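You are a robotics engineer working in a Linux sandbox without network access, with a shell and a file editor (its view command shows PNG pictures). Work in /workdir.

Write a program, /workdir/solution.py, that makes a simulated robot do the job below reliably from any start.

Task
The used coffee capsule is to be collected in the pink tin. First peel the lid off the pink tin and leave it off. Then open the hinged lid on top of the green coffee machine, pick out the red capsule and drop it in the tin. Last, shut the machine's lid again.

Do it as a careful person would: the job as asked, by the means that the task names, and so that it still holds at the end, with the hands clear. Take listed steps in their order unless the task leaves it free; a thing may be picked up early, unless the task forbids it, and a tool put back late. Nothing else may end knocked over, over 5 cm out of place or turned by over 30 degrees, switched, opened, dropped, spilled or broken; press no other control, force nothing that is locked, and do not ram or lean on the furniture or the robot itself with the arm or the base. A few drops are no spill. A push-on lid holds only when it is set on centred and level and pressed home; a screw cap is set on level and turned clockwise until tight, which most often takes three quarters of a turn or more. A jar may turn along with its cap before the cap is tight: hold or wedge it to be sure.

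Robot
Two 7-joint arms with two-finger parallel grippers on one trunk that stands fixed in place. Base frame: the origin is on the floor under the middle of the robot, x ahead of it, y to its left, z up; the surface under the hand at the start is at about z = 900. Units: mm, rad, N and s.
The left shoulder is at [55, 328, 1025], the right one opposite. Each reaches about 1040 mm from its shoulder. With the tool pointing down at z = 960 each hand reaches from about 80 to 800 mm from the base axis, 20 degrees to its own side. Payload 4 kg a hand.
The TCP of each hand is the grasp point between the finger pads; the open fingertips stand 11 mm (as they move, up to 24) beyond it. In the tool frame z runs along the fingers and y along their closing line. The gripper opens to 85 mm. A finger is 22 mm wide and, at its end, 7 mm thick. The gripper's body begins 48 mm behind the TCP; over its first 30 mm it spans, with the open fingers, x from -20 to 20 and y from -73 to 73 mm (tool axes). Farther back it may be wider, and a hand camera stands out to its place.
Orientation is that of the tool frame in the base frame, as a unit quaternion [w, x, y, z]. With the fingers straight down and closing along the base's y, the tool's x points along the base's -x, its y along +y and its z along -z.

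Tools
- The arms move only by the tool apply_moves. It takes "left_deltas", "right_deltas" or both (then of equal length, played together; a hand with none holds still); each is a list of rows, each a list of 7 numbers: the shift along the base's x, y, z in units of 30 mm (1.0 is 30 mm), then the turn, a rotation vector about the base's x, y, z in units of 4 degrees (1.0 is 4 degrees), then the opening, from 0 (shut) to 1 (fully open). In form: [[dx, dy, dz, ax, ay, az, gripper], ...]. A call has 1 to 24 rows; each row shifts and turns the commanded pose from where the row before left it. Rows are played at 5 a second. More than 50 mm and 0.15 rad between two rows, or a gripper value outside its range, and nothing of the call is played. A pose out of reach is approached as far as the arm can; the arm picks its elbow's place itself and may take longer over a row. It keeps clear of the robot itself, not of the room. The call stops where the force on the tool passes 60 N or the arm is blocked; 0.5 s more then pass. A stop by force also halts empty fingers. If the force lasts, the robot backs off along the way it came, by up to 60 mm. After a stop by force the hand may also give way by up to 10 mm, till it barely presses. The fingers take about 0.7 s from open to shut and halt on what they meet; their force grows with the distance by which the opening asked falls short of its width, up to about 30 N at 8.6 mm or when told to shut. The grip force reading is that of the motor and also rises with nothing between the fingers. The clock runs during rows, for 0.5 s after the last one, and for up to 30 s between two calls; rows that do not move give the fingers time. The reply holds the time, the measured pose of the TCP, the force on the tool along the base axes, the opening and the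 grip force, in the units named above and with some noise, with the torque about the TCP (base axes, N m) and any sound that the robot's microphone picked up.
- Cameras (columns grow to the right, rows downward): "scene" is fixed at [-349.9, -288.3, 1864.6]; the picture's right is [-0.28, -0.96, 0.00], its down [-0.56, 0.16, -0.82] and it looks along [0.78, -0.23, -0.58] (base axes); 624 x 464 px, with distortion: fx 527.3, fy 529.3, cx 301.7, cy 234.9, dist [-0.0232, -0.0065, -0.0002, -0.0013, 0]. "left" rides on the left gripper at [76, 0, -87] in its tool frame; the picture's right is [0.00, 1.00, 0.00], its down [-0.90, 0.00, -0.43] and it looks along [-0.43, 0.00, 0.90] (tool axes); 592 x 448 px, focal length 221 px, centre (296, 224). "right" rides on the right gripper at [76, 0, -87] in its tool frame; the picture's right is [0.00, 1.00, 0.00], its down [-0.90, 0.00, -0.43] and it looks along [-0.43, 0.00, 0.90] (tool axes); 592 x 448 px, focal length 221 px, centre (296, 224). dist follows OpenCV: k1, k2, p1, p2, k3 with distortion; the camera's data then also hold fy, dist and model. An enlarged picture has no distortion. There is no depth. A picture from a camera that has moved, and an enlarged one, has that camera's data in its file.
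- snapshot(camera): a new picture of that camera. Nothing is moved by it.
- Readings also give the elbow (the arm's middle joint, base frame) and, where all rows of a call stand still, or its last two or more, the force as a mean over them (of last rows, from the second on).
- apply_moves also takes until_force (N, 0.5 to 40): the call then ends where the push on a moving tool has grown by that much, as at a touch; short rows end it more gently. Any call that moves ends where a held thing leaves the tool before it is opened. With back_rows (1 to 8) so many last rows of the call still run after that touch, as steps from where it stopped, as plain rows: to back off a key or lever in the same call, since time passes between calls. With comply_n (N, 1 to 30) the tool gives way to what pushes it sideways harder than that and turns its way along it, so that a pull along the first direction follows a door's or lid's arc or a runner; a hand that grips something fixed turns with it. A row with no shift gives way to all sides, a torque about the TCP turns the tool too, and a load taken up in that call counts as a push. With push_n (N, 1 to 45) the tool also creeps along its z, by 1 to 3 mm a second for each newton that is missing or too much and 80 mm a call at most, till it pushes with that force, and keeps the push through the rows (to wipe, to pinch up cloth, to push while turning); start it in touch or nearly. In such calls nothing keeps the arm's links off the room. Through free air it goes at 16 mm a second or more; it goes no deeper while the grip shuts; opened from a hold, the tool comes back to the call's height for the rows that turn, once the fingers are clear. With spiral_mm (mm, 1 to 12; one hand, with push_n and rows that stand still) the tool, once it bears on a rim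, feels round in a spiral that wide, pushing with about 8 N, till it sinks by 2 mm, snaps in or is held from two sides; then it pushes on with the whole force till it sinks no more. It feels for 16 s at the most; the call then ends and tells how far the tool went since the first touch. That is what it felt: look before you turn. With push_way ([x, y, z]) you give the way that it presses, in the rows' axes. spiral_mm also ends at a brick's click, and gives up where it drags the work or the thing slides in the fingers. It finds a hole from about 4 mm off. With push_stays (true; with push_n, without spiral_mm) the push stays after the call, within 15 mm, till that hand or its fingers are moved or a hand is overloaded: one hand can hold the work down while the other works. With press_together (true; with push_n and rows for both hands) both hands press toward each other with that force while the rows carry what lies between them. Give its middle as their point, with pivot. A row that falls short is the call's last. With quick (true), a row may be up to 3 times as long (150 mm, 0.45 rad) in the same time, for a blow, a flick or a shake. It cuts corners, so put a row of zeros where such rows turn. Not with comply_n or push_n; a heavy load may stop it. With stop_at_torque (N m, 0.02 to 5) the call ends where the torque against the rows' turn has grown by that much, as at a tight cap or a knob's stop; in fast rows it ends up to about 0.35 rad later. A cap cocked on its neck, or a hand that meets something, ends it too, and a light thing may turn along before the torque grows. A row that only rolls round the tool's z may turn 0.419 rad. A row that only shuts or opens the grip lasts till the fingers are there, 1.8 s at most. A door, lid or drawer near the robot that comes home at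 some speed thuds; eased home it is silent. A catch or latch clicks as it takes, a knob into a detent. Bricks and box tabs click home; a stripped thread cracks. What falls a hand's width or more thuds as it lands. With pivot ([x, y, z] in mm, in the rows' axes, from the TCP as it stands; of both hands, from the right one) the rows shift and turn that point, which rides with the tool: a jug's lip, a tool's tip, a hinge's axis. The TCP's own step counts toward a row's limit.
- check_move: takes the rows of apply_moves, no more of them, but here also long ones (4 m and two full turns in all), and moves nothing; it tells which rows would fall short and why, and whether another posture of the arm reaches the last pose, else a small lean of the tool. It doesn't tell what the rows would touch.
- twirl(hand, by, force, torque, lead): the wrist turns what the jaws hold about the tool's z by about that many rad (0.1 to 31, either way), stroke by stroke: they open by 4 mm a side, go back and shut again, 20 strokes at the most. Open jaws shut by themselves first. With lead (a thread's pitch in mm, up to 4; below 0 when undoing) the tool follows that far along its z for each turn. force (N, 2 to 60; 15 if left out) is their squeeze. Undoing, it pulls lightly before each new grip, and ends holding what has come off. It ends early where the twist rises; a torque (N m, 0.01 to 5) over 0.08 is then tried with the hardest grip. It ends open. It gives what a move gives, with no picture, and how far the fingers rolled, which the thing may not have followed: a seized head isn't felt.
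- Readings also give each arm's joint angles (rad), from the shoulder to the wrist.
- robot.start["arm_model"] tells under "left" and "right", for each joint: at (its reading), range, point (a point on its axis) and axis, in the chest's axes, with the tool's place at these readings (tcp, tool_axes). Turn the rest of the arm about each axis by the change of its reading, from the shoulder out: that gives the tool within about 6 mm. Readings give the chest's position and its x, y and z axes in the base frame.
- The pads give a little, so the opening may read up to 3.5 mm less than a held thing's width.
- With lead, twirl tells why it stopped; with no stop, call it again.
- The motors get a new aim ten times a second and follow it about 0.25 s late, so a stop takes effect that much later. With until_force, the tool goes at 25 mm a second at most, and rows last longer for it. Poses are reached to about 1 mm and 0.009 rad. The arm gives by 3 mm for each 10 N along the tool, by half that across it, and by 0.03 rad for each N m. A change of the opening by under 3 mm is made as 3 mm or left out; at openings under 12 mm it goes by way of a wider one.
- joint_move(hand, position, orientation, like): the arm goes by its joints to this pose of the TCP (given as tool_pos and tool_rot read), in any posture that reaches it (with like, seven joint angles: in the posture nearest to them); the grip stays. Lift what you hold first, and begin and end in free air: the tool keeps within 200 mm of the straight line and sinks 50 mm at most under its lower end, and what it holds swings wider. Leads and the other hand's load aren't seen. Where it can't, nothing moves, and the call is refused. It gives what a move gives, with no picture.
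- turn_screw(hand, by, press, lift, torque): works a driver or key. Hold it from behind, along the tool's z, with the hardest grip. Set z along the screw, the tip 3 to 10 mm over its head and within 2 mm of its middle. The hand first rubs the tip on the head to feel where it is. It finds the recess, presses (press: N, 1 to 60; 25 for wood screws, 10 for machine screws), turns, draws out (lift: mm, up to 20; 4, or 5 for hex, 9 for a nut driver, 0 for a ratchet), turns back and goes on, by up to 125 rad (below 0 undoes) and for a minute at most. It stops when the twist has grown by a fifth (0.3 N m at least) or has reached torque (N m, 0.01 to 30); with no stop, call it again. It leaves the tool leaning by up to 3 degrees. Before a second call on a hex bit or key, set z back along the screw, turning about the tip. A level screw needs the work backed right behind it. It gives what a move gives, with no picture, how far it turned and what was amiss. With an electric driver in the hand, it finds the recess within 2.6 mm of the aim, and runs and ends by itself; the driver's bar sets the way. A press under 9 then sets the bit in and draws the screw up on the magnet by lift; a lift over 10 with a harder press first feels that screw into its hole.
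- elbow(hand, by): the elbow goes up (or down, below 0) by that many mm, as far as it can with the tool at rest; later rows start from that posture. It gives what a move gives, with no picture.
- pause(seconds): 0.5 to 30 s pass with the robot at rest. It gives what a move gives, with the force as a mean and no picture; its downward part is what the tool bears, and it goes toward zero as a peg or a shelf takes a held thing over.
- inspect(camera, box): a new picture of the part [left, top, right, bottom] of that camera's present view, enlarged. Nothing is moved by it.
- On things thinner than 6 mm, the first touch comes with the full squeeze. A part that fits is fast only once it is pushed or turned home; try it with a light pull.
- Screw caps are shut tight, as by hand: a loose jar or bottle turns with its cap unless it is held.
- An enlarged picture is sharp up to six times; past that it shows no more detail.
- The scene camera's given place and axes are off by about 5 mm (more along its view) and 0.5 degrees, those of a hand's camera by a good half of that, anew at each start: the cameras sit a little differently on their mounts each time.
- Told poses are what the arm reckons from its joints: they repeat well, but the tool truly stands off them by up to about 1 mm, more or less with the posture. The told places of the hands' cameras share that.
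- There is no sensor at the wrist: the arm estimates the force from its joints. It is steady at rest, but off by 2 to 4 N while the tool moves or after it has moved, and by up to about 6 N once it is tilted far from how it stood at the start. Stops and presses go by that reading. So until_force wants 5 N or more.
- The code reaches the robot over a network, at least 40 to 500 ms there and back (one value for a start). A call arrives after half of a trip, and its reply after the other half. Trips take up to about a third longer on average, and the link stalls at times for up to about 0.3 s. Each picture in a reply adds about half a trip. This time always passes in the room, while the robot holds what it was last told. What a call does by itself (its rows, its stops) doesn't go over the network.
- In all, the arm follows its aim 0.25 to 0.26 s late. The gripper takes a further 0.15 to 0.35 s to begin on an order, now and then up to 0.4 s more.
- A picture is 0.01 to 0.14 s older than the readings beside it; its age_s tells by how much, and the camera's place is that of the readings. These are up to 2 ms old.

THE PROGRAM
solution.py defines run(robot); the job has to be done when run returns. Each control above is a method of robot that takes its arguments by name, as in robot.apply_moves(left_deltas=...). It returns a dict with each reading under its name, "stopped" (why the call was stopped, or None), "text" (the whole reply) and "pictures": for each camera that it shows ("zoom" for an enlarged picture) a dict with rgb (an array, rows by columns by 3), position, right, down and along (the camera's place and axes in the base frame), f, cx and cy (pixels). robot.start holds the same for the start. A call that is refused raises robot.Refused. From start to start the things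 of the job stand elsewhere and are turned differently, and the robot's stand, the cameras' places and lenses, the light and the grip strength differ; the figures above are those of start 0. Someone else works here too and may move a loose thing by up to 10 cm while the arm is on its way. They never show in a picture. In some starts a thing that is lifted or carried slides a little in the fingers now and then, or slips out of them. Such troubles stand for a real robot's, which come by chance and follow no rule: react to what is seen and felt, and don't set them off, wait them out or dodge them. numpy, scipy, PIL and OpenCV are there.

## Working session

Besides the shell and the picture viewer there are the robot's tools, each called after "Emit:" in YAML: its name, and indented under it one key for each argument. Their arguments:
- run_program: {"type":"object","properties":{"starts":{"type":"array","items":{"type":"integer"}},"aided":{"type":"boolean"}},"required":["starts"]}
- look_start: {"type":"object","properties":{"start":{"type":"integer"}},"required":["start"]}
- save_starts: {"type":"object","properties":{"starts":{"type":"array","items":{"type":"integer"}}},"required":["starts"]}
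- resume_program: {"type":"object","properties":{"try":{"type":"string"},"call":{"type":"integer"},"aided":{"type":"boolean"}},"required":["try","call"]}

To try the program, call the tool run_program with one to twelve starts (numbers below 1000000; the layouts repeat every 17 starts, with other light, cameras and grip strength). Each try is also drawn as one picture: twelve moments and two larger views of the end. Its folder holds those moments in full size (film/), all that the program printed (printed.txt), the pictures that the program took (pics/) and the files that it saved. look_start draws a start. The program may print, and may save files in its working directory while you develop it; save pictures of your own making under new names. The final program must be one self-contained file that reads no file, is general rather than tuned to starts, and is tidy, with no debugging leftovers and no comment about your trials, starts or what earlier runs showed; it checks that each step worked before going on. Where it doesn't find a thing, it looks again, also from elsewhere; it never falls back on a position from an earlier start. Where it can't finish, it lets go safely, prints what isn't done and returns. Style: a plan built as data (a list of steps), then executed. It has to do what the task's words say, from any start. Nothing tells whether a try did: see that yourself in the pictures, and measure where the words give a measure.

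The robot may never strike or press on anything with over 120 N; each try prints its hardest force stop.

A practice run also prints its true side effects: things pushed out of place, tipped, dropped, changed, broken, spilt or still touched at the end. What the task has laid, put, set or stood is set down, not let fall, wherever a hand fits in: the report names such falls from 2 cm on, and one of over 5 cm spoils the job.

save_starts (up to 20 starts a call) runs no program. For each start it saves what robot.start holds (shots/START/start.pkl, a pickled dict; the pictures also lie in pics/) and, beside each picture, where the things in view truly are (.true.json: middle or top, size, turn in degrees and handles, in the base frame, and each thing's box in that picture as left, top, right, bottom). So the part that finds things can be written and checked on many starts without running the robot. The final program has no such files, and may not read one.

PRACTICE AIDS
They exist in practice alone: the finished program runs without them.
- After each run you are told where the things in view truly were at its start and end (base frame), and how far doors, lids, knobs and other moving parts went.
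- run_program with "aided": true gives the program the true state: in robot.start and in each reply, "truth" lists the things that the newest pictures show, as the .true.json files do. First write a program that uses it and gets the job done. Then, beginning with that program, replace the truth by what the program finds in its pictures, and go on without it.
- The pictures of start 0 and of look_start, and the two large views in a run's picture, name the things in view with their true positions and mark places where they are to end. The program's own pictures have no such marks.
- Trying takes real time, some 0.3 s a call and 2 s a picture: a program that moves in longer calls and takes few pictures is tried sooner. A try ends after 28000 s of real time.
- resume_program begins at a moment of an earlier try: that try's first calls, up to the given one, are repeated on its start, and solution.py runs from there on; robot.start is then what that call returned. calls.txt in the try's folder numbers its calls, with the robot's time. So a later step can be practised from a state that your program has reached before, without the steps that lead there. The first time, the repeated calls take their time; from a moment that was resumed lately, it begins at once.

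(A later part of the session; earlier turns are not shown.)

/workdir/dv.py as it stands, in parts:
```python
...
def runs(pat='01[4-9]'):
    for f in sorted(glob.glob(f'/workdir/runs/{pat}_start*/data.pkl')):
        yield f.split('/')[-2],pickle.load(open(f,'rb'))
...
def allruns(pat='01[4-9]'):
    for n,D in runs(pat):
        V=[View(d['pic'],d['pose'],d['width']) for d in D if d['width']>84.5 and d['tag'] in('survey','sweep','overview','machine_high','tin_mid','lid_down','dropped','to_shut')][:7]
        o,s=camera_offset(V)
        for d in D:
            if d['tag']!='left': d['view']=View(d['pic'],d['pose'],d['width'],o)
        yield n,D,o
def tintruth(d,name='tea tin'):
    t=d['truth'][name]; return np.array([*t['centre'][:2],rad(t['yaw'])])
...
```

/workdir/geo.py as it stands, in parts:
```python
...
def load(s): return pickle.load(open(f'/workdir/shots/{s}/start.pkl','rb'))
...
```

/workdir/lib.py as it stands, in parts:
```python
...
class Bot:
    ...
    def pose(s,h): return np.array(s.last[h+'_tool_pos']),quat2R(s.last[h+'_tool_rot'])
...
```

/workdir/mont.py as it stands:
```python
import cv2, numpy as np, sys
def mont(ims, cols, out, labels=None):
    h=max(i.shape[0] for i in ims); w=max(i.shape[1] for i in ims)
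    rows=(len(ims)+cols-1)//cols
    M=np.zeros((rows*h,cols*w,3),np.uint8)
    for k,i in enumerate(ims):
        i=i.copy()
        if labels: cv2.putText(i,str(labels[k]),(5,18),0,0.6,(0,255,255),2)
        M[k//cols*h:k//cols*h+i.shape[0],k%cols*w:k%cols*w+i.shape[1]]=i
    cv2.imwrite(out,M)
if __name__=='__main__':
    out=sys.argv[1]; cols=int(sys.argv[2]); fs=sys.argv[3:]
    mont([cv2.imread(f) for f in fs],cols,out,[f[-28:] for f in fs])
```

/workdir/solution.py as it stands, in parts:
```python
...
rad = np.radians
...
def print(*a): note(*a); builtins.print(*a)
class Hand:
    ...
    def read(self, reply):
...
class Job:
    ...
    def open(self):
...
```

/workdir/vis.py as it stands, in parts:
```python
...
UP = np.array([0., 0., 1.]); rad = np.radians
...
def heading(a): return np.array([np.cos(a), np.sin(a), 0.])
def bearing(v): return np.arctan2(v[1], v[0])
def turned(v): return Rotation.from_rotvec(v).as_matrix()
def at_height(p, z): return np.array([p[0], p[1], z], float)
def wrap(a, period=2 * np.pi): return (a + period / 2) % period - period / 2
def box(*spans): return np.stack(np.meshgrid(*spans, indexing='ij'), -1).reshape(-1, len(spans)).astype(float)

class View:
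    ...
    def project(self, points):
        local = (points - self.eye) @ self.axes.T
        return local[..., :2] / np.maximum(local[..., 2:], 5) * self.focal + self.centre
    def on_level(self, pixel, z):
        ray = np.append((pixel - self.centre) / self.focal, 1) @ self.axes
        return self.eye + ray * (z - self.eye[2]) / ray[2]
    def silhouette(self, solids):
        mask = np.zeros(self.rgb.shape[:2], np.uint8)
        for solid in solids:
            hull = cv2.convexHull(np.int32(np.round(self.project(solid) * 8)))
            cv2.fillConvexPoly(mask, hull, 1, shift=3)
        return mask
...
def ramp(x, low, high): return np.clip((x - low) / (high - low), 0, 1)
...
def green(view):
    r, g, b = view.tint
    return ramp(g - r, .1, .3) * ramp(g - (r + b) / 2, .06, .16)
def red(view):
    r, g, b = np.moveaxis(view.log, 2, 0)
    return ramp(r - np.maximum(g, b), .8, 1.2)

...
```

View /workdir/v/a.png

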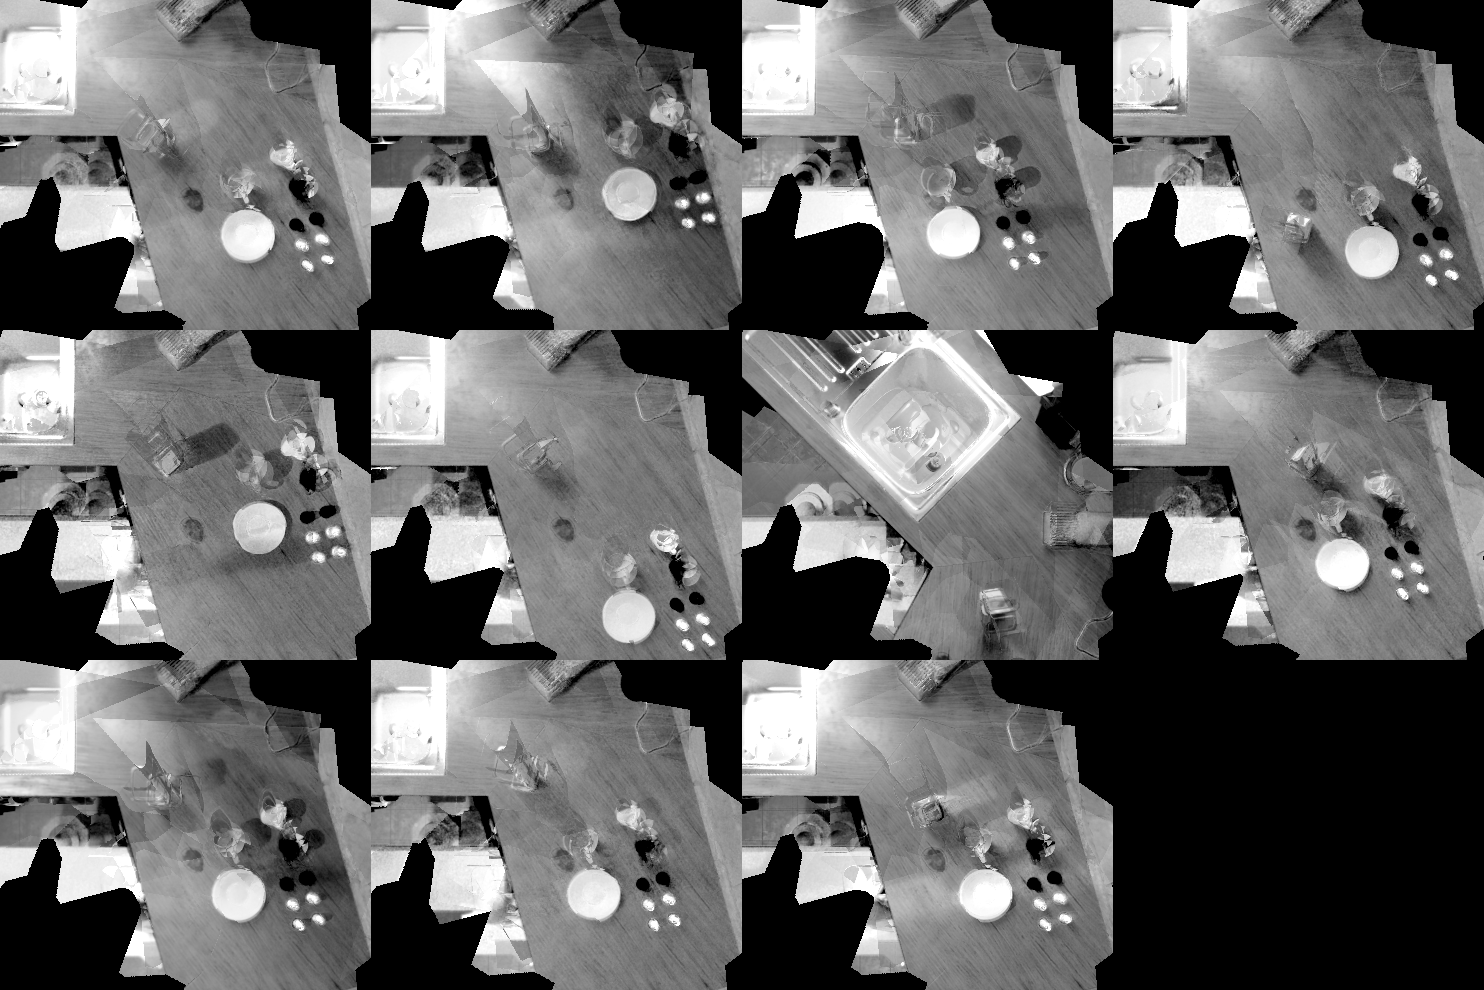

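```bash
cd /workdir; sed -i 's/wooden = (np.abs(r - g) < .13) \& (np.abs(b - g) < .17) \& (g > -.9)/wooden = (np.abs(b - r) < .25) \& (b - r < .14) \& (np.abs(r + b - 2 * g) < .2)/' vis.py; cat >> vis.py <<'E'

HINGE, KNOB, SEAT = np.array([0., 0., 1129.]), np.array([143.5, 0., 1103.]), np.array([49., 0., 1085.])
def prism(back, front, half, nose, low, high):
    bend = rad(np.arange(-90, 91, 22.5))
    side = np.sign(bend) * (half - nose) + nose * np.sin(bend)
    plan = [(back, -half), *zip(front - nose + nose * np.cos(bend), side), (back, half)]
    return np.array([(x, y, z) for x, y in plan for z in (low, high)], float)
HOUSING = [prism(-165, 73, 55, 25, 900, 1072), prism(-165, 0, 55, 2, 1072, 1129), prism(60, 121, 34, 18, 1045, 1072), prism(83, 155, 49, 4, 900, 938)]
FLAP = prism(0, 122, 57, 57, 1076, 1129)
def swung(points, angle): return (points - HINGE) @ turned([0, -angle, 0]).T + HINGE
def placed(points, pose): return points @ turned(UP * pose[2]).T + at_height(pose, 0)
def machine_solids(pose, angle): return [placed(s, pose) for s in HOUSING + [swung(FLAP, angle)]]
E
cat >> dv.py <<'E'
def mtruth(d):
    m=d['truth']['capsule lid']; k=np.array(m['handles'][0],float); p=np.array(m['pivot'],float)
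    y=rad(d['truth']['coffee machine']['yaw']-90) if 'coffee machine' in d['truth'] else bearing(k-p)
    return np.array([p[0],p[1],y]),rad(m['now'])
E
cat > t6.py <<'E'
from dv import *
ims=[]
for n,D,o in allruns('016'):
    if n[4:]!='start12': continue
    for tag in('survey','machine_high','machine_low','opened','capsule','to_shut'):
        d=[d for d in D if d['tag']==tag][0]; v=d['view']; pose,a=mtruth(d); print(pose,np.degrees(pose[2]),a,d['truth']['capsule lid'])
        x0=0 if tag=='survey' else 196; k=2.2
        im=np.uint8(np.sqrt(v.rgb/255)*255)[:400,x0:x0+200,::-1]; im=cv2.resize(im,None,fx=k,fy=k,interpolation=cv2.INTER_CUBIC)
        for s in machine_solids(pose,a):
            h=cv2.convexHull(np.int32(((v.project(s)-[x0,0]+.5)*k-.5)*8)); cv2.polylines(im,[h],True,(255,255,0),1,cv2.LINE_AA,3)
        q=(v.project(placed(swung(KNOB,a),pose))-[x0,0]+.5)*k-.5; cv2.circle(im,np.int32(q),2,(255,0,0),-1)
        q=(v.project(placed(SEAT,pose))-[x0,0]+.5)*k-.5; cv2.circle(im,np.int32(q),2,(255,0,255),-1)
        ims.append(im)
mont([ims[i] for i in(0,1,2,4)],4,'v/a.png')
g=[]
for n,D,o in allruns('01[56]'):
    if n[4:] not in('start3','start21','start1','start11'): continue
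    for tag in('survey','machine_low','to_shut'):
        v=[d for d in D if d['tag']==tag][0]['view']; g.append(cv2.resize(cv2.cvtColor(np.uint8(green(v)*255*(.5+.5*v.seen)),8),None,fx=.495,fy=.495,interpolation=3))
mont(g,6,'v/b.png'); a,b=cv2.imread('v/a.png'),cv2.imread('v/b.png'); w=min(a.shape[1],b.shape[1]); cv2.imwrite('v/a.png',np.vstack([a[:,:w],b[:,:w]]))
E
python3 t6.py | cut -c1-330 | sed -n '1p;5p'
```

```text
[ 820.   -579.      2.32] 133.00543069875815 -0.0 {'name': 'capsule lid', 'centre': [777.0, -532.0, 1113.0], 'handles': [[723.0, -475.0, 1103.0]], 'moves': 'turns', 'axis': [0.73, 0.68, 0.0], 'pivot': [820.0, -579.0, 1129.0], 'now': -0.0, 'shut_open': [0.0, 95.0]}
[ 820.   -579.     -3.96] -227.0 1.6458454846306527 {'name': 'capsule lid', 'centre': [813.0, -571.0, 1194.0], 'handles': [[810.0, -567.0, 1273.0]], 'moves': 'turns', 'axis': [0.73, 0.68, 0.0], 'pivot': [820.0, -579.0, 1129.0], 'now': 94.3, 'shut_open': [0.0, 95.0]}
```

View /workdir/v/a.png

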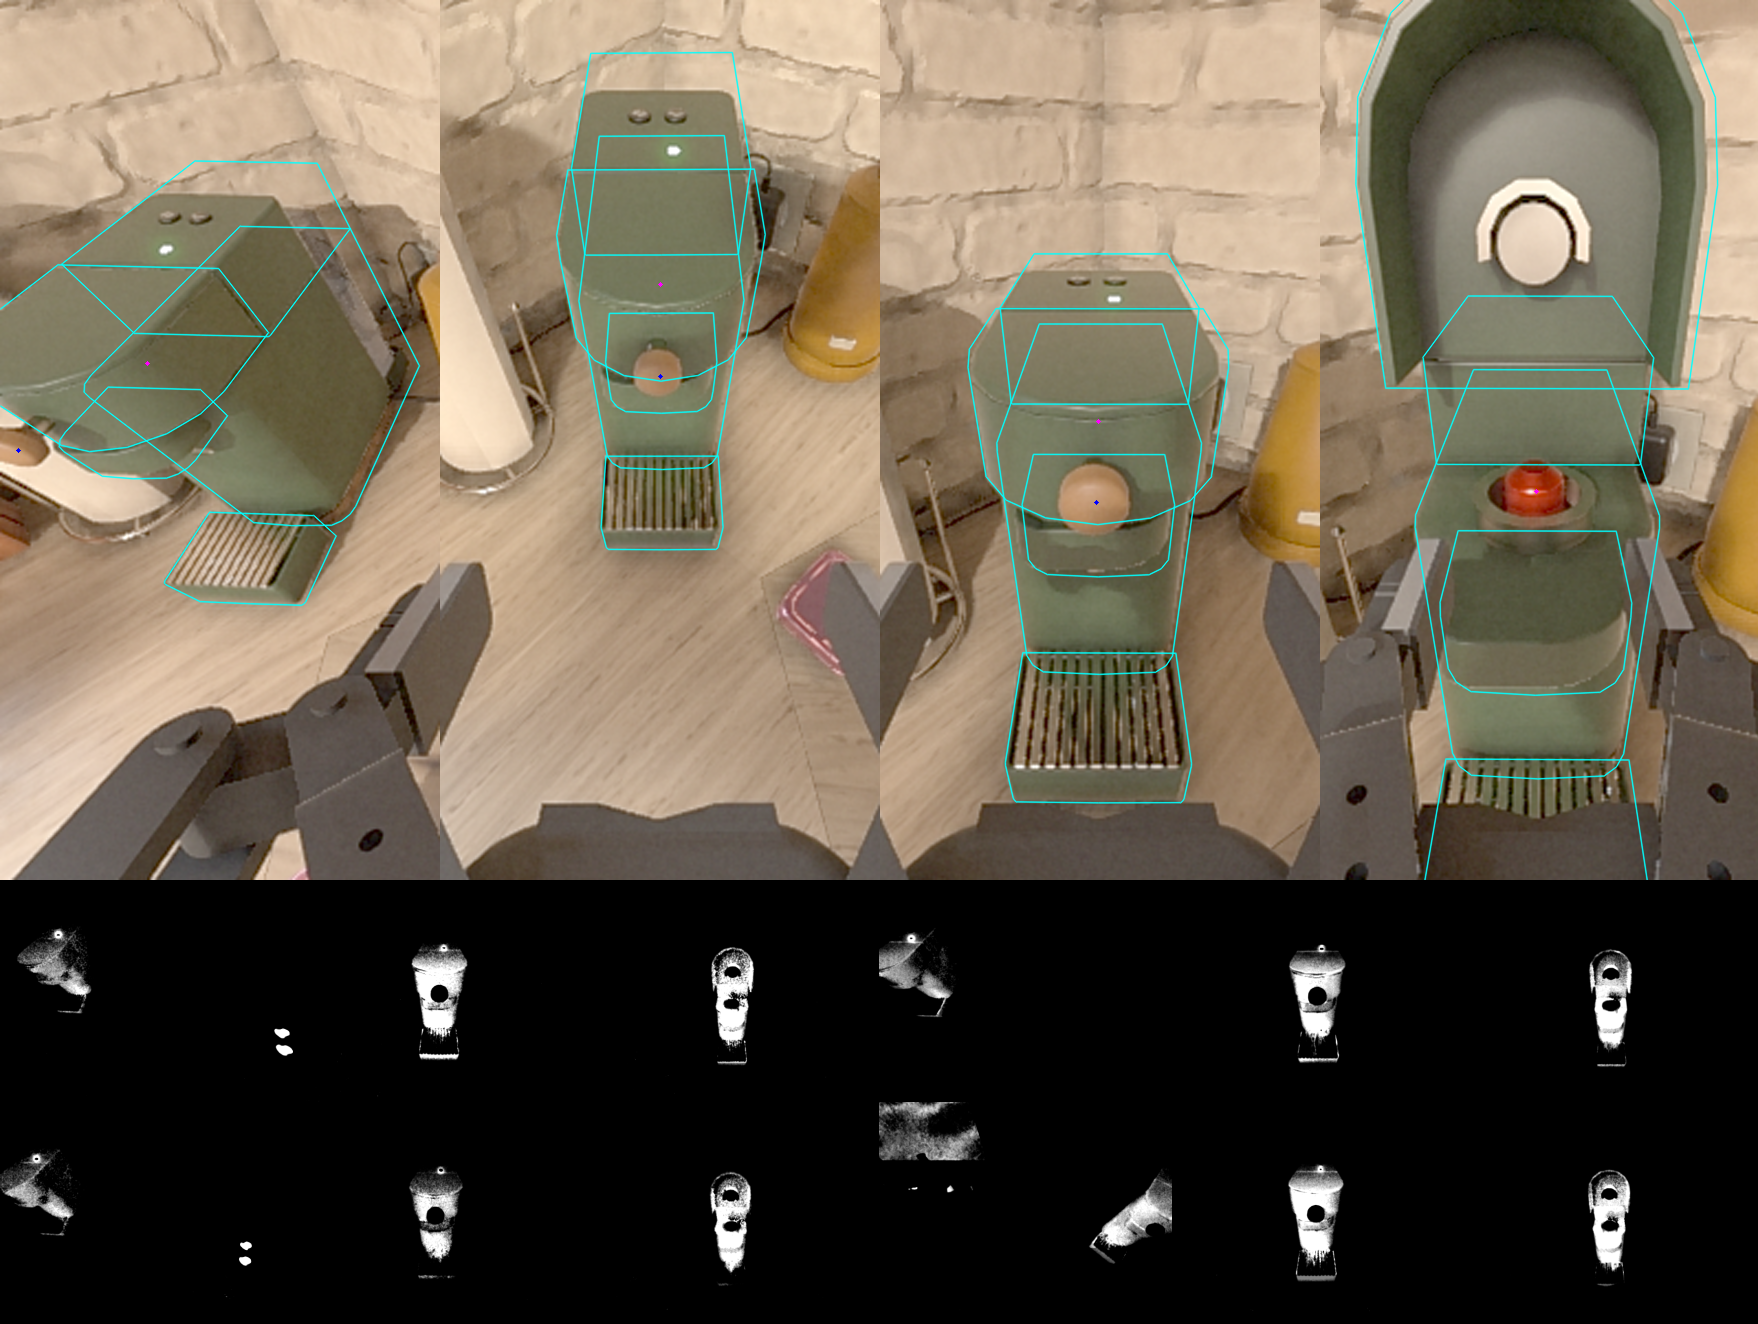

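```bash
cd /workdir; sed -i 's/prism(-165, 73, 55, 25, 900, 1072), prism(-165, 0, 55, 2, 1072, 1129)/prism(-88, 73, 54, 25, 905, 1072), prism(-88, 0, 54, 2, 1072, 1129)/; s/FLAP = prism(0, 122, 57, 57, 1076, 1129)/FLAP = prism(0, 122, 54.5, 54.5, 1076, 1129)/' vis.py; cat > t7.py <<'E'
from dv import *
I=[];O=[]
for n,D,o in allruns('01[56]'):
    for d in D:
        if d['tag'] not in('survey','machine_high','machine_low','to_shut'): continue
        v=d['view']; pose,a=mtruth(d); S=machine_solids(pose,a); m=v.silhouette(S[:3]+S[4:]); allm=v.silhouette(S)
        kn=v.silhouette([placed(swung(KNOB+box(*[(-14,14)]*3),a),pose)])
        t=np.moveaxis(v.tint,0,2); k=np.ones((5,5),np.uint8)
        I.append(t[(cv2.erode(m,k)*v.seen*(1-kn))>0][::7]); O.append(t[((cv2.dilate(allm,np.ones((61,61),np.uint8))-cv2.dilate(allm,k))*v.seen)>0][::7])
I=np.vstack(I);O=np.vstack(O)
def h(X,a,b,ra,rb):
    H=np.histogram2d(a(X),b(X),300,[ra,rb])[0]; return np.clip(np.log1p(H)/np.log1p(H.max()),0,1)
A=lambda X:X[:,1]-X[:,0]; B=lambda X:X[:,1]-(X[:,0]+X[:,2])/2; C=lambda X:X[:,1]
ims=[]
for a,b,ra,rb in((B,A,(-.2,.3),(-.3,.7)),(C,A,(-2,1),(-.3,.7)),(C,B,(-2,1),(-.2,.3))):
    im=np.uint8(np.dstack([0*h(I,a,b,ra,rb),h(I,a,b,ra,rb),h(O,a,b,ra,rb)])*255); im=cv2.resize(im,None,fx=1.8,fy=1.8,interpolation=0)
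    for i in range(11):
        cv2.putText(im,'%.2f'%(ra[0]+(ra[1]-ra[0])*i/10),(0,i*54+4),0,.4,(255,255,255)); cv2.putText(im,'%.2f'%(rb[0]+(rb[1]-rb[0])*i/10),(i*54-12,535),0,.4,(255,255,255))
    ims.append(im)
mont(ims,3,'v/a.png')
for f in(A,B,C): print(np.percentile(f(I),[2,10,50,90]),np.percentile(f(O),[10,50,90,98]))
E
python3 t7.py
```

```text
[0.05 0.1  0.24 0.36] [-0.14 -0.    0.06  0.11]
[0.03 0.11 0.19 0.26] [-0.02  0.02  0.05  0.16]
[-1.48 -1.25 -0.69 -0.42] [-1.14 -0.22  0.21  0.35]
```

View /workdir/v/a.png

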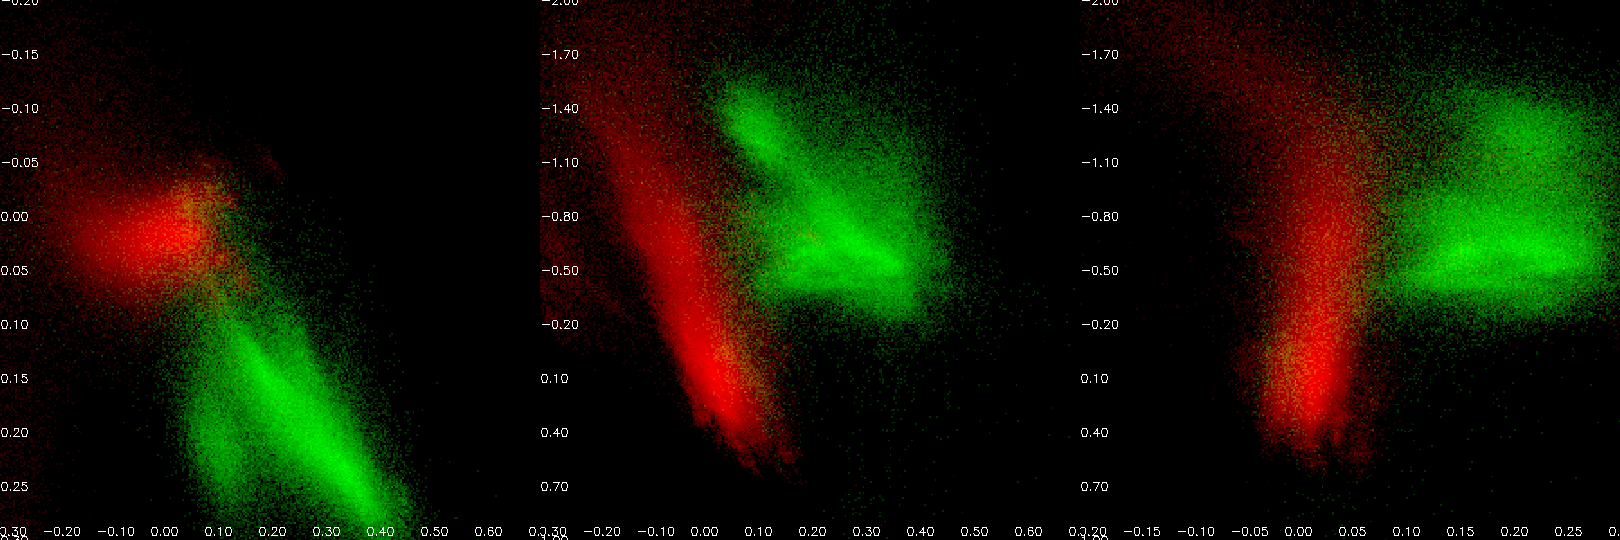

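```bash
cd /workdir; python3 - <<'E'
s=open('/workdir/vis.py').read()
s=s.replace("return ramp(g - r, .1, .3) * ramp(g - (r + b) / 2, .06, .16)","return ramp(g - r - .15 * g, .08, .2) * ramp(g - (r + b) / 2, .02, .09) * ramp(g, .25, 0)")
s=s.replace(", prism(83, 155, 49, 4, 900, 938)]","]")
s+='''
BALL = np.array([(x, r * np.cos(a), r * np.sin(a)) for x, r in ((-5, 9.5), (0, 12), (5, 9.5), (7.5, 4)) for a in rad(np.arange(0, 360, 22.5))])
def climb(score, start, steps, rounds):
    best, top = np.array(start, float), score(start)
    moves = np.vstack([steps, -np.array(steps)])
    while rounds:
        scores = [score(best + move) for move in moves]
        if max(scores) > top: best, top = best + moves[np.argmax(scores)], max(scores)
        else: moves, rounds = moves / 2, rounds - 1
    return best, top

def machine_match(views, knob_weight):
    layers = [(v, np.float32((2 * green(v) - 1) * v.seen)) for v in views]
    def score(pose):
        total = 0
        for view, evidence in layers:
            knob = view.silhouette([placed(swung(KNOB + BALL, pose[3]), pose)])
            body = view.silhouette(machine_solids(pose, pose[3]))
            total += cv2.sumElems(evidence * body)[0] - knob_weight * evidence[knob > 0].sum()
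        return total
    return score

def machine_steps(pose, size, angle=False):
    ahead, aside = heading(pose[2]), heading(pose[2] + np.pi / 2)
    steps = [[*ahead[:2], 0, 0], [*aside[:2], 0, 0], [*-aside[:2], 1 / KNOB[0], 0], [0, 0, .01, 0]]
    return size * np.array(steps + [[0, 0, 0, .01]] * angle)

def spot_machine(view):
    tone = green(view) * view.seen
    count, _, stats, centres = cv2.connectedComponentsWithStats(np.uint8(cv2.blur(tone, (9, 9)) > .6))
    fits = []
    score = machine_match([view], 1)
    for k in range(1, count):
        if stats[k, cv2.CC_STAT_AREA] < 1500: continue
        middle = view.on_level(centres[k], 1040)
        if (middle - view.eye) @ view.axes[2] < 0 or np.linalg.norm(middle - view.eye) > 1200: continue
        for turn in rad(np.arange(-120, 121, 40)):
            pose = np.array([*middle[:2], bearing(view.eye - middle) + turn, 0])
            fits.append(climb(score, pose, machine_steps(pose, 20), 3))
    if not fits: return None, 0
    pose = max(fits, key=lambda fit: fit[1])[0]
    return pose, tone[view.silhouette(machine_solids(pose, 0)) * view.seen > 0].mean()

def fit_machine(views, pose, angle=False):
    pose = climb(machine_match(views, 1), pose, machine_steps(pose, 8, angle), 2)[0]
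    return climb(machine_match(views, 4), pose, machine_steps(pose, 2, angle), 4)[0]
'''
open('/workdir/vis.py','w').write(s)
E
cat > t8.py <<'E'
from dv import *; import time
rng=np.random.default_rng(0)
def e(p,t,a=0):
    k=(placed(swung(KNOB,0),p)-placed(swung(KNOB,0),t))@turned(UP*t[2]); return [*k[:2],np.degrees(wrap(p[2]-t[2])),np.degrees(p[3]-a)]
out=[];t0=time.time()
for n,D,o in allruns('01[456]'):
    g=lambda tag:[d for d in D if d['tag']==tag]
    d=g('survey')[0]; t,a=mtruth(d); p,f=spot_machine(d['view']); row=[*e(p,t)[:3],f]
    if g('shut'):
        q=p+0
        q=fit_machine([g('machine_high')[0]['view']],q); row+=e(q,t)[:3]
        q=fit_machine([g('machine_high')[0]['view'],g('machine_low')[0]['view']],q); row+=e(q,t)[:3]
        d=g('to_shut')[0]; t,a=mtruth(d); q2=fit_machine([d['view']],q+[0,0,0,rad(88)],True); row+=e(q2,t,a)
        d=g('shut')[0]; t,a=mtruth(d); q2=fit_machine([d['view']],q+[0,0,0,rad(5)],True); row+=e(q2,t,a)
        out.append(row)
    print(n[4:].ljust(8),np.round(row,1))
print(np.mean(out,0),'\n',np.std(out,0),time.time()-t0)
E
python3 t8.py
```

```text
start16  [ -8.9 -14.3  -2.    1.   -4.6  -2.4   0.3  -2.1  -1.3   0.4   6.1  -1.7   0.2 -10.1   4.4  -0.7   0.7   2.7]
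start0   [ -8.4   0.9   0.3   1.   -2.   -1.7  -0.3  -1.7  -0.7   0.3   0.3  -2.1  -0.2 -12.4   3.3  -0.4   0.7   1.8]
start1   [ -7.5  -2.4  -0.5   1.   -5.8   0.1  -0.5  -2.8   0.   -0.1  -1.1  -0.7  -0.3 -13.3  -0.8   0.6   0.1   0.4]
start2   [ -4.   -1.7  -1.6   1.   -2.1  -0.9  -0.5  -2.3  -0.9  -0.1   3.4  -0.3   0.4 -13.    3.7  -0.2   0.6   2.1]
start3   [ -0.6  12.5   3.2   0.9  -1.9  -2.   -0.1  -1.9  -1.    0.6   3.2   2.7   2.  -14.8   4.3  -0.7   0.5   1.6]
start4   [-3.3 -5.9 -3.2  0.9]
start5   [-7.7 -6.1 -2.6  1.  -2.1 -1.3 -0.7 -2.1 -0.2  0.1  2.9 -0.2  0.1 -9.9  4.9  0.2  0.3  2.9]
start10  [ -6.5   4.4   0.4   1.   -0.4  -0.2  -0.7  -1.4  -0.4  -0.3   4.5   1.1   0.7 -11.9   5.3   0.1   0.3   2.4]
start11  [ -6.1  -2.    1.4   1.   -2.2  -0.1   0.5  -1.4  -0.1   0.5   2.1  -2.9  -0.6 -12.4   6.6  -1.1  -0.3   2.7]
start12  [ -5.2  -8.6  -2.2   1.   -2.8  -2.1  -0.1  -0.9  -1.7   0.4   5.4  -1.1   0.4 -13.1   5.4  -1.2   0.7   1.7]
start13  [ -4.6   5.4   0.7   1.   -4.   -0.6  -0.1  -0.8  -0.6  -0.1   5.2  -0.1  -0.1 -11.5   1.2   0.5  -0.1   1.4]
start14  [ -5.    3.4   0.    1.   -1.7  -0.8  -0.5  -1.7  -0.3   0.1  -0.7   0.5   0.6 -13.3   3.5   0.2   0.4   2. ]
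start15  [ -6.    1.    0.6   1.   -3.8  -1.3   0.2  -0.8  -1.    0.4   4.7  -1.    0.5 -12.9   1.2  -0.    1.7   0.4]
start21  [  0.6  -7.6  -3.6   0.9  -2.4   0.    0.5   0.6   0.3   0.6  -0.4   0.3   0.6 -16.    4.6   0.8   0.6   1.6]
start6   [ -2.6   0.6   1.3   1.   -1.8  -2.5  -0.2  -1.8  -1.8   0.4  -1.1   0.8   1.4 -12.9   5.2  -0.3   1.    2.7]
start7   [ -2.5  14.6   2.8   1.   -1.1   1.3  -0.3  -0.9   1.2  -0.1   6.4   2.    0.4 -12.2   4.1   1.3  -0.3   3. ]
start8   [ -2.7  11.5   1.6   1.   -2.2   0.4  -0.2  -2.2   0.9   0.2   1.1   1.6   0.3 -13.6   3.1   1.1   0.6   1.6]
start9   [ -3.2   5.3   0.5   1.   -4.9  -0.3   0.   -1.9  -0.3   0.2   0.1  -0.5  -0.  -13.7   2.8  -0.3   0.5   1.8]
[ -4.76   1.     0.     0.96  -2.7   -0.84  -0.16  -1.54  -0.46   0.21   2.48  -0.1    0.37 -12.76   3.69  -0.02   0.46   1.94] 
 [2.63 7.52 1.84 0.02 1.39 1.04 0.36 0.79 0.8  0.27 2.57 1.43 0.61 1.42 1.77 0.7  0.47 0.74] 43.56881403923035
```

```bash
cd /workdir; grep -c click runs/01[56]_*/log.txt | tr '\n' ' ' | sed 's/runs\/01._start//g; s/\/log.txt//g'; echo; grep -h "click\|pop" runs/016_*/log.txt | sed 's/q \[.*el \[[^]]*\]//; s/stopped in row.*asked/TOUCH/' | cut -c1-130 | sed -n 1,12p; cat > t9.py <<'E'
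from dv import *; import vis
L=[]
for n,D,o in allruns('01[56]'):
    for d in D:
        if d['tag'] in('survey','machine_high','machine_low','shut','to_shut','held'):
            v=d['view']; pose,a=mtruth(d); L.append((v,np.float32((2*green(v)-1)*v.seen),pose,a))
def sc(q):
    back,half,front,nose,low,fh,ff,fl,top,pf,ph,kx,kz,kr,kt,nose2=q
    H=[prism(back,front,half,nose,low,1072),prism(back,0,half,2,1072,top),prism(60,pf,ph,18,1045,1072)]; F=prism(0,ff,fh,nose2,fl,top)
    B=np.array([(x*kt,kr*r*np.cos(a),kr*r*np.sin(a)) for x,r in((-.7,.8),(0,1),(.7,.8),(1,.35)) for a in rad(np.arange(0,360,22.5))])+[kx,0,kz]
    t=0
    for v,e,pose,a in L:
        body=v.silhouette([placed(s,pose) for s in H+[swung(F,a)]]); knob=v.silhouette([placed(swung(B,a),pose)])
        t+=cv2.sumElems(e*(body&(1-knob)))[0]
    return t/len(L)
q0=np.array([-88,54,73,25,905,54.5,122,1076,1129,121,34,143.5,1103,12,7.5,54.5]); print(sc(q0))
q=q0.copy(); best=sc(q)
for step in(4,2,1,.5):
    for _ in range(2):
        for i in range(len(q)):
            for sg in(1,-1):
                while True:
                    r=q.copy(); r[i]+=sg*step; s=sc(r)
                    if s>best+.05: q,best=r,s
                    else: break
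print(q,best)
E
python3 t9.py
```

```text
0:1 1:1 2:1 3:1 4:0 5:1 10:1 11:1 12:1 13:1 14:1 15:1 21:1 6:1 7:1 8:1 9:1 
  r 64.8 [ 396.1 -418.9 1043.1] F [-0.8 -0.9 -0.3] T [-0.04, -0.01, -0.02] w 81.5   pop
  r 189.3 [ 717.7 -469.6 1107.8] F [ 2.9  3.4 -3.6] T [-0.51, -0.5, -0.31] w 23.4  TOUCH; the commanded pose now lies on the row's
  r 47.4 [ 388.8 -464.5 1016.8] F [ 1.2 -1.5  2.6] T [0.35, 0.19, 0.04] w 81.6   pop
  r 143.0 [ 718.  -468.8 1108.6] F [-4.5  1.   1.8] T [-0.12, -0.4, -0.05] w 23.7  TOUCH; the commanded pose now lies on the row's
  r 51.4 [ 410.5 -462.4 1044. ] F [2. 0. 0.] T [0.05, 0.56, -0.26] w 81.5   pop
  r 157.1 [ 717.5 -468.2 1107.9] F [ 7.2 -1.9  1.3] T [0.2, 0.52, -0.32] w 23.6  TOUCH; the commanded pose now lies on the row's l
  r 55.6 [ 122.5 -519.8 1043.7] F [ 0.2 -0.8 -0.6] T [0.03, 0.0, -0.15] w 81.7   pop
  r 185.7 [ 716.8 -468.4 1110. ] F [ 2.5  1.8 -1.8] T [-0.25, -0.23, 0.59] w 23.8  TOUCH; the commanded pose now lies on the row's
  r 60.3 [ 412.4 -469.2 1017.8] F [ 0.7 -0.8  0.4] T [0.05, 0.09, -0.11] w 81.5   pop
  r 196.2 [ 716.9 -468.2 1108.9] F [ 5.  -0.4 -1.8] T [-0.12, -0.07, 0.36] w 23.5  TOUCH; the commanded pose now lies on the row's
  r 56.0 [ 417.2 -453.4 1043.4] F [-0.8 -0.6  0.1] T [0.26, -0.2, 0.1] w 81.5   pop
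  r 169.7 [ 716.6 -467.9 1108.2] F [1.9 0.5 1.2] T [0.41, -0.13, 0.12] w 23.4  TOUCH; the commanded pose now lies on the row's lin
12413.825450572771
[ -98.5   54.    89.    50.   869.    54.5  118.5 1074.5 1127.   116.    35.   140.5 1103.    13.    10.5   54. ] 12977.964759390994
```

```bash
cd /workdir; python3 - <<'E'
import re
s=open('/workdir/vis.py').read()
s=re.sub(r"HOUSING = .*","HOUSING = [prism(-97, 88, 54, 50, 900, 1072), prism(-97, 0, 54, 2, 1072, 1127), prism(60, 116, 35, 18, 1045, 1072)]",s)
s=re.sub(r"FLAP = .*","FLAP = prism(0, 119, 54.5, 54, 1075, 1127)",s)
s=s.replace("((-5, 9.5), (0, 12), (5, 9.5), (7.5, 4))","((-10, 10.3), (-3, 12.8), (4, 10.3), (7.5, 4.5))")
open('/workdir/vis.py','w').write(s)
E
python3 t8.py | tail -4; cat > t10.py <<'E'
from dv import *
def blobs(view,tone):
    n,lab,st,c=cv2.connectedComponentsWithStats(np.uint8(tone*view.seen>.5)); return st[1:,4],c[1:]
for n,D,o in allruns('01[456]'):
    row=[]
    for d in D:
        v=d['view']
        if d['tag']=='capsule':
            t,a=mtruth(d); C=placed(SEAT,t); m=v.silhouette([C+box(*[(-24,24)]*3)]); w=red(v)*m
            uv=np.array([(w*np.arange(592)).sum(),(w*np.arange(448)[:,None]).sum()])/w.sum()
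            P=v.on_level(uv,1087); row+=[*((P-C)@turned(UP*t[2]))[:2],w.sum()*((C-v.eye)@v.axes[2]/v.focal)**2]
        if d['tag']=='held':
            t,a=mtruth(d); C=placed(SEAT,t); m=v.silhouette([C+box(*[(-16,16)]*3)]); row+=[(red(v)*m).sum()*((C-v.eye)@v.axes[2]/v.focal)**2]
            C=v.pose[0]+v.pose[1]@[-14,0,12]; m=v.silhouette([C+box(*[(-20,20)]*3)]); w=red(v)*m;row+=[w.sum()*((C-v.eye)@v.axes[2]/v.focal)**2]
            row+=list((np.array(d['truth'][' coffee capsule']['centre'])-v.pose[0])@v.pose[1])
        if d['tag'] in('after_peel','dropped') and n>'016':
            t=tintruth(d); C=at_height(t,917); m=v.silhouette([C+box((-34,34),(-34,34),(-14,14))@turned(UP*t[2]).T]); row+=[(red(v)*m).sum()*((C-v.eye)@v.axes[2]/v.focal)**2]
    print(n[4:].ljust(8),np.round(row,1))
E
python3 t10.py
```

```text
start8   [-1.5  8.8  2.   1.   0.2  0.5 -0.   0.2  0.5 -0.   7.  -0.7 -0.8 -7.8  1.   1.2  0.6  0.4]
start9   [-2.   5.5  2.   1.  -0.4 -0.1  0.1 -0.4 -0.4  0.3  4.5  0.7  0.3 -8.7  1.1 -0.4  0.4  0.4]
[-2.98  1.56  1.45  0.95 -0.03 -0.47  0.07  0.11 -0.28  0.35  5.52 -0.18  0.34 -7.29  3.21 -0.07  0.48  1.08] 
 [3.2  6.55 1.54 0.02 0.98 0.84 0.28 0.92 0.58 0.29 2.34 1.13 0.6  2.46 1.65 0.67 0.34 0.7 ] 50.47749352455139Traceback (most recent call last):
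  File "/workdir/t10.py", line 7, in <module>
    v=d['view']
      ~^^^^^^^^
KeyError: 'view'
```

```bash
cd /workdir; sed -i "s/v=d\['view'\]$/v=d.get('view')/" t10.py; python3 t10.py
```

```text
start16  [ -1.   -1.  582.1   0.  741.5 -12.4  -1.   16.3]
start0   [  2.2  -1.1 559.2   0.  758.9 -11.5  -0.3  15.9]
start1   [  0.8   0.2 594.4   0.  722.  -12.8  -1.   16. ]
start2   [  1.4  -0.7 530.1   0.  736.1 -12.6  -0.3  16.6]
start3   [  3.5  -1.4 573.6   0.  741.9 -12.2  -0.2  15.8]
start4   []
start5   [ -1.9  -0.3 541.9   0.  763.2 -14.3   0.   15.6]
start10  [  0.    1.3  -0.8 523.5   0.  737.1 -12.5  -0.2  15.9 491.7]
start11  [272.1  -1.2  -1.4 553.6   0.  722.9 -13.4  -0.2  16.1 615.7]
start12  [   0.     3.    -1.7  532.1    0.   755.6  -12.7    0.1   14.9 1111.1]
start13  [  0.    0.6   0.2 603.7   0.  746.5 -11.5  -0.7  15.3 463.8]
start14  [  0.    1.6  -0.2 533.4   0.  733.9 -12.6   0.2  15.9 570.5]
start15  [  0.    3.   -1.3 531.4   0.  719.7 -11.5   0.2  16.2 630. ]
start21  [189.8   2.6  -0.  564.8   0.  758.6 -12.8   0.   15.7 708.8]
start6   [318.6  -0.7  -1.6 528.5   0.  724.3 -13.6   0.6  17.6 582.3]
start7   [   0.    -1.4    0.8  527.2    0.   756.6  -13.6   -1.1   15.5 1037.6]
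start8   [  0.   -0.1   1.1 558.    0.  746.3 -12.8  -1.4  15.9 632.3]
start9   [  0.2   0.5  -0.9 561.9   0.  720.3 -13.   -0.1  16.3 490.4]
```

```bash
cd /workdir; cat > t11.py <<'E'
from dv import *; from lib import Arm
import re
for n,D in runs('016'):
    s=int(n.split('start')[1]); A=Arm(load(s),'right'); pose,_=mtruth(D[0]); best=(1e9,); Q=[]; LQ=[]
    for line in open(f'runs/{n}/log.txt'):
        m=re.match(r'\s+([rl]) ([\d.]+) \[([^\]]*)\].* q \[([^\]]*)\] el \[([^\]]*)\]',line)
        if not m: continue
        q=np.array(m[4].split(),float); el=np.array(m[5].split(),float)
        if m[1]=='l':
            if 'w 73' in line: LQ=[q,el]
            continue
        if float(m[2])<3: continue
        Q.append(q); P=A.fk(q)[2]; w=P[5]
        for t in np.linspace(0,1,11):
            x,y,z=((el*(1-t)+w*t)-at_height(pose,0))@turned(UP*pose[2]); dd=((x-1)*704-(y+108)*358)/790
            c=np.hypot(max(dd,0),max(1417-z,0))
            if c<best[0]: best=(round(c),m[2],round(t,1),el)
        if 'click' in line: qq=q,el
    print(n[4:].ljust(8),best,'shut',*qq,'left',*LQ)
E
python3 t11.py
```

```text
Traceback (most recent call last):
  File "/workdir/t11.py", line 4, in <module>
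    s=int(n.split('start')[1]); A=Arm(load(s),'right'); pose,_=mtruth(D[0]); best=(1e9,); Q=[]; LQ=[]
                                      ^^^^
NameError: name 'load' is not defined. Did you mean: 'float'?
```

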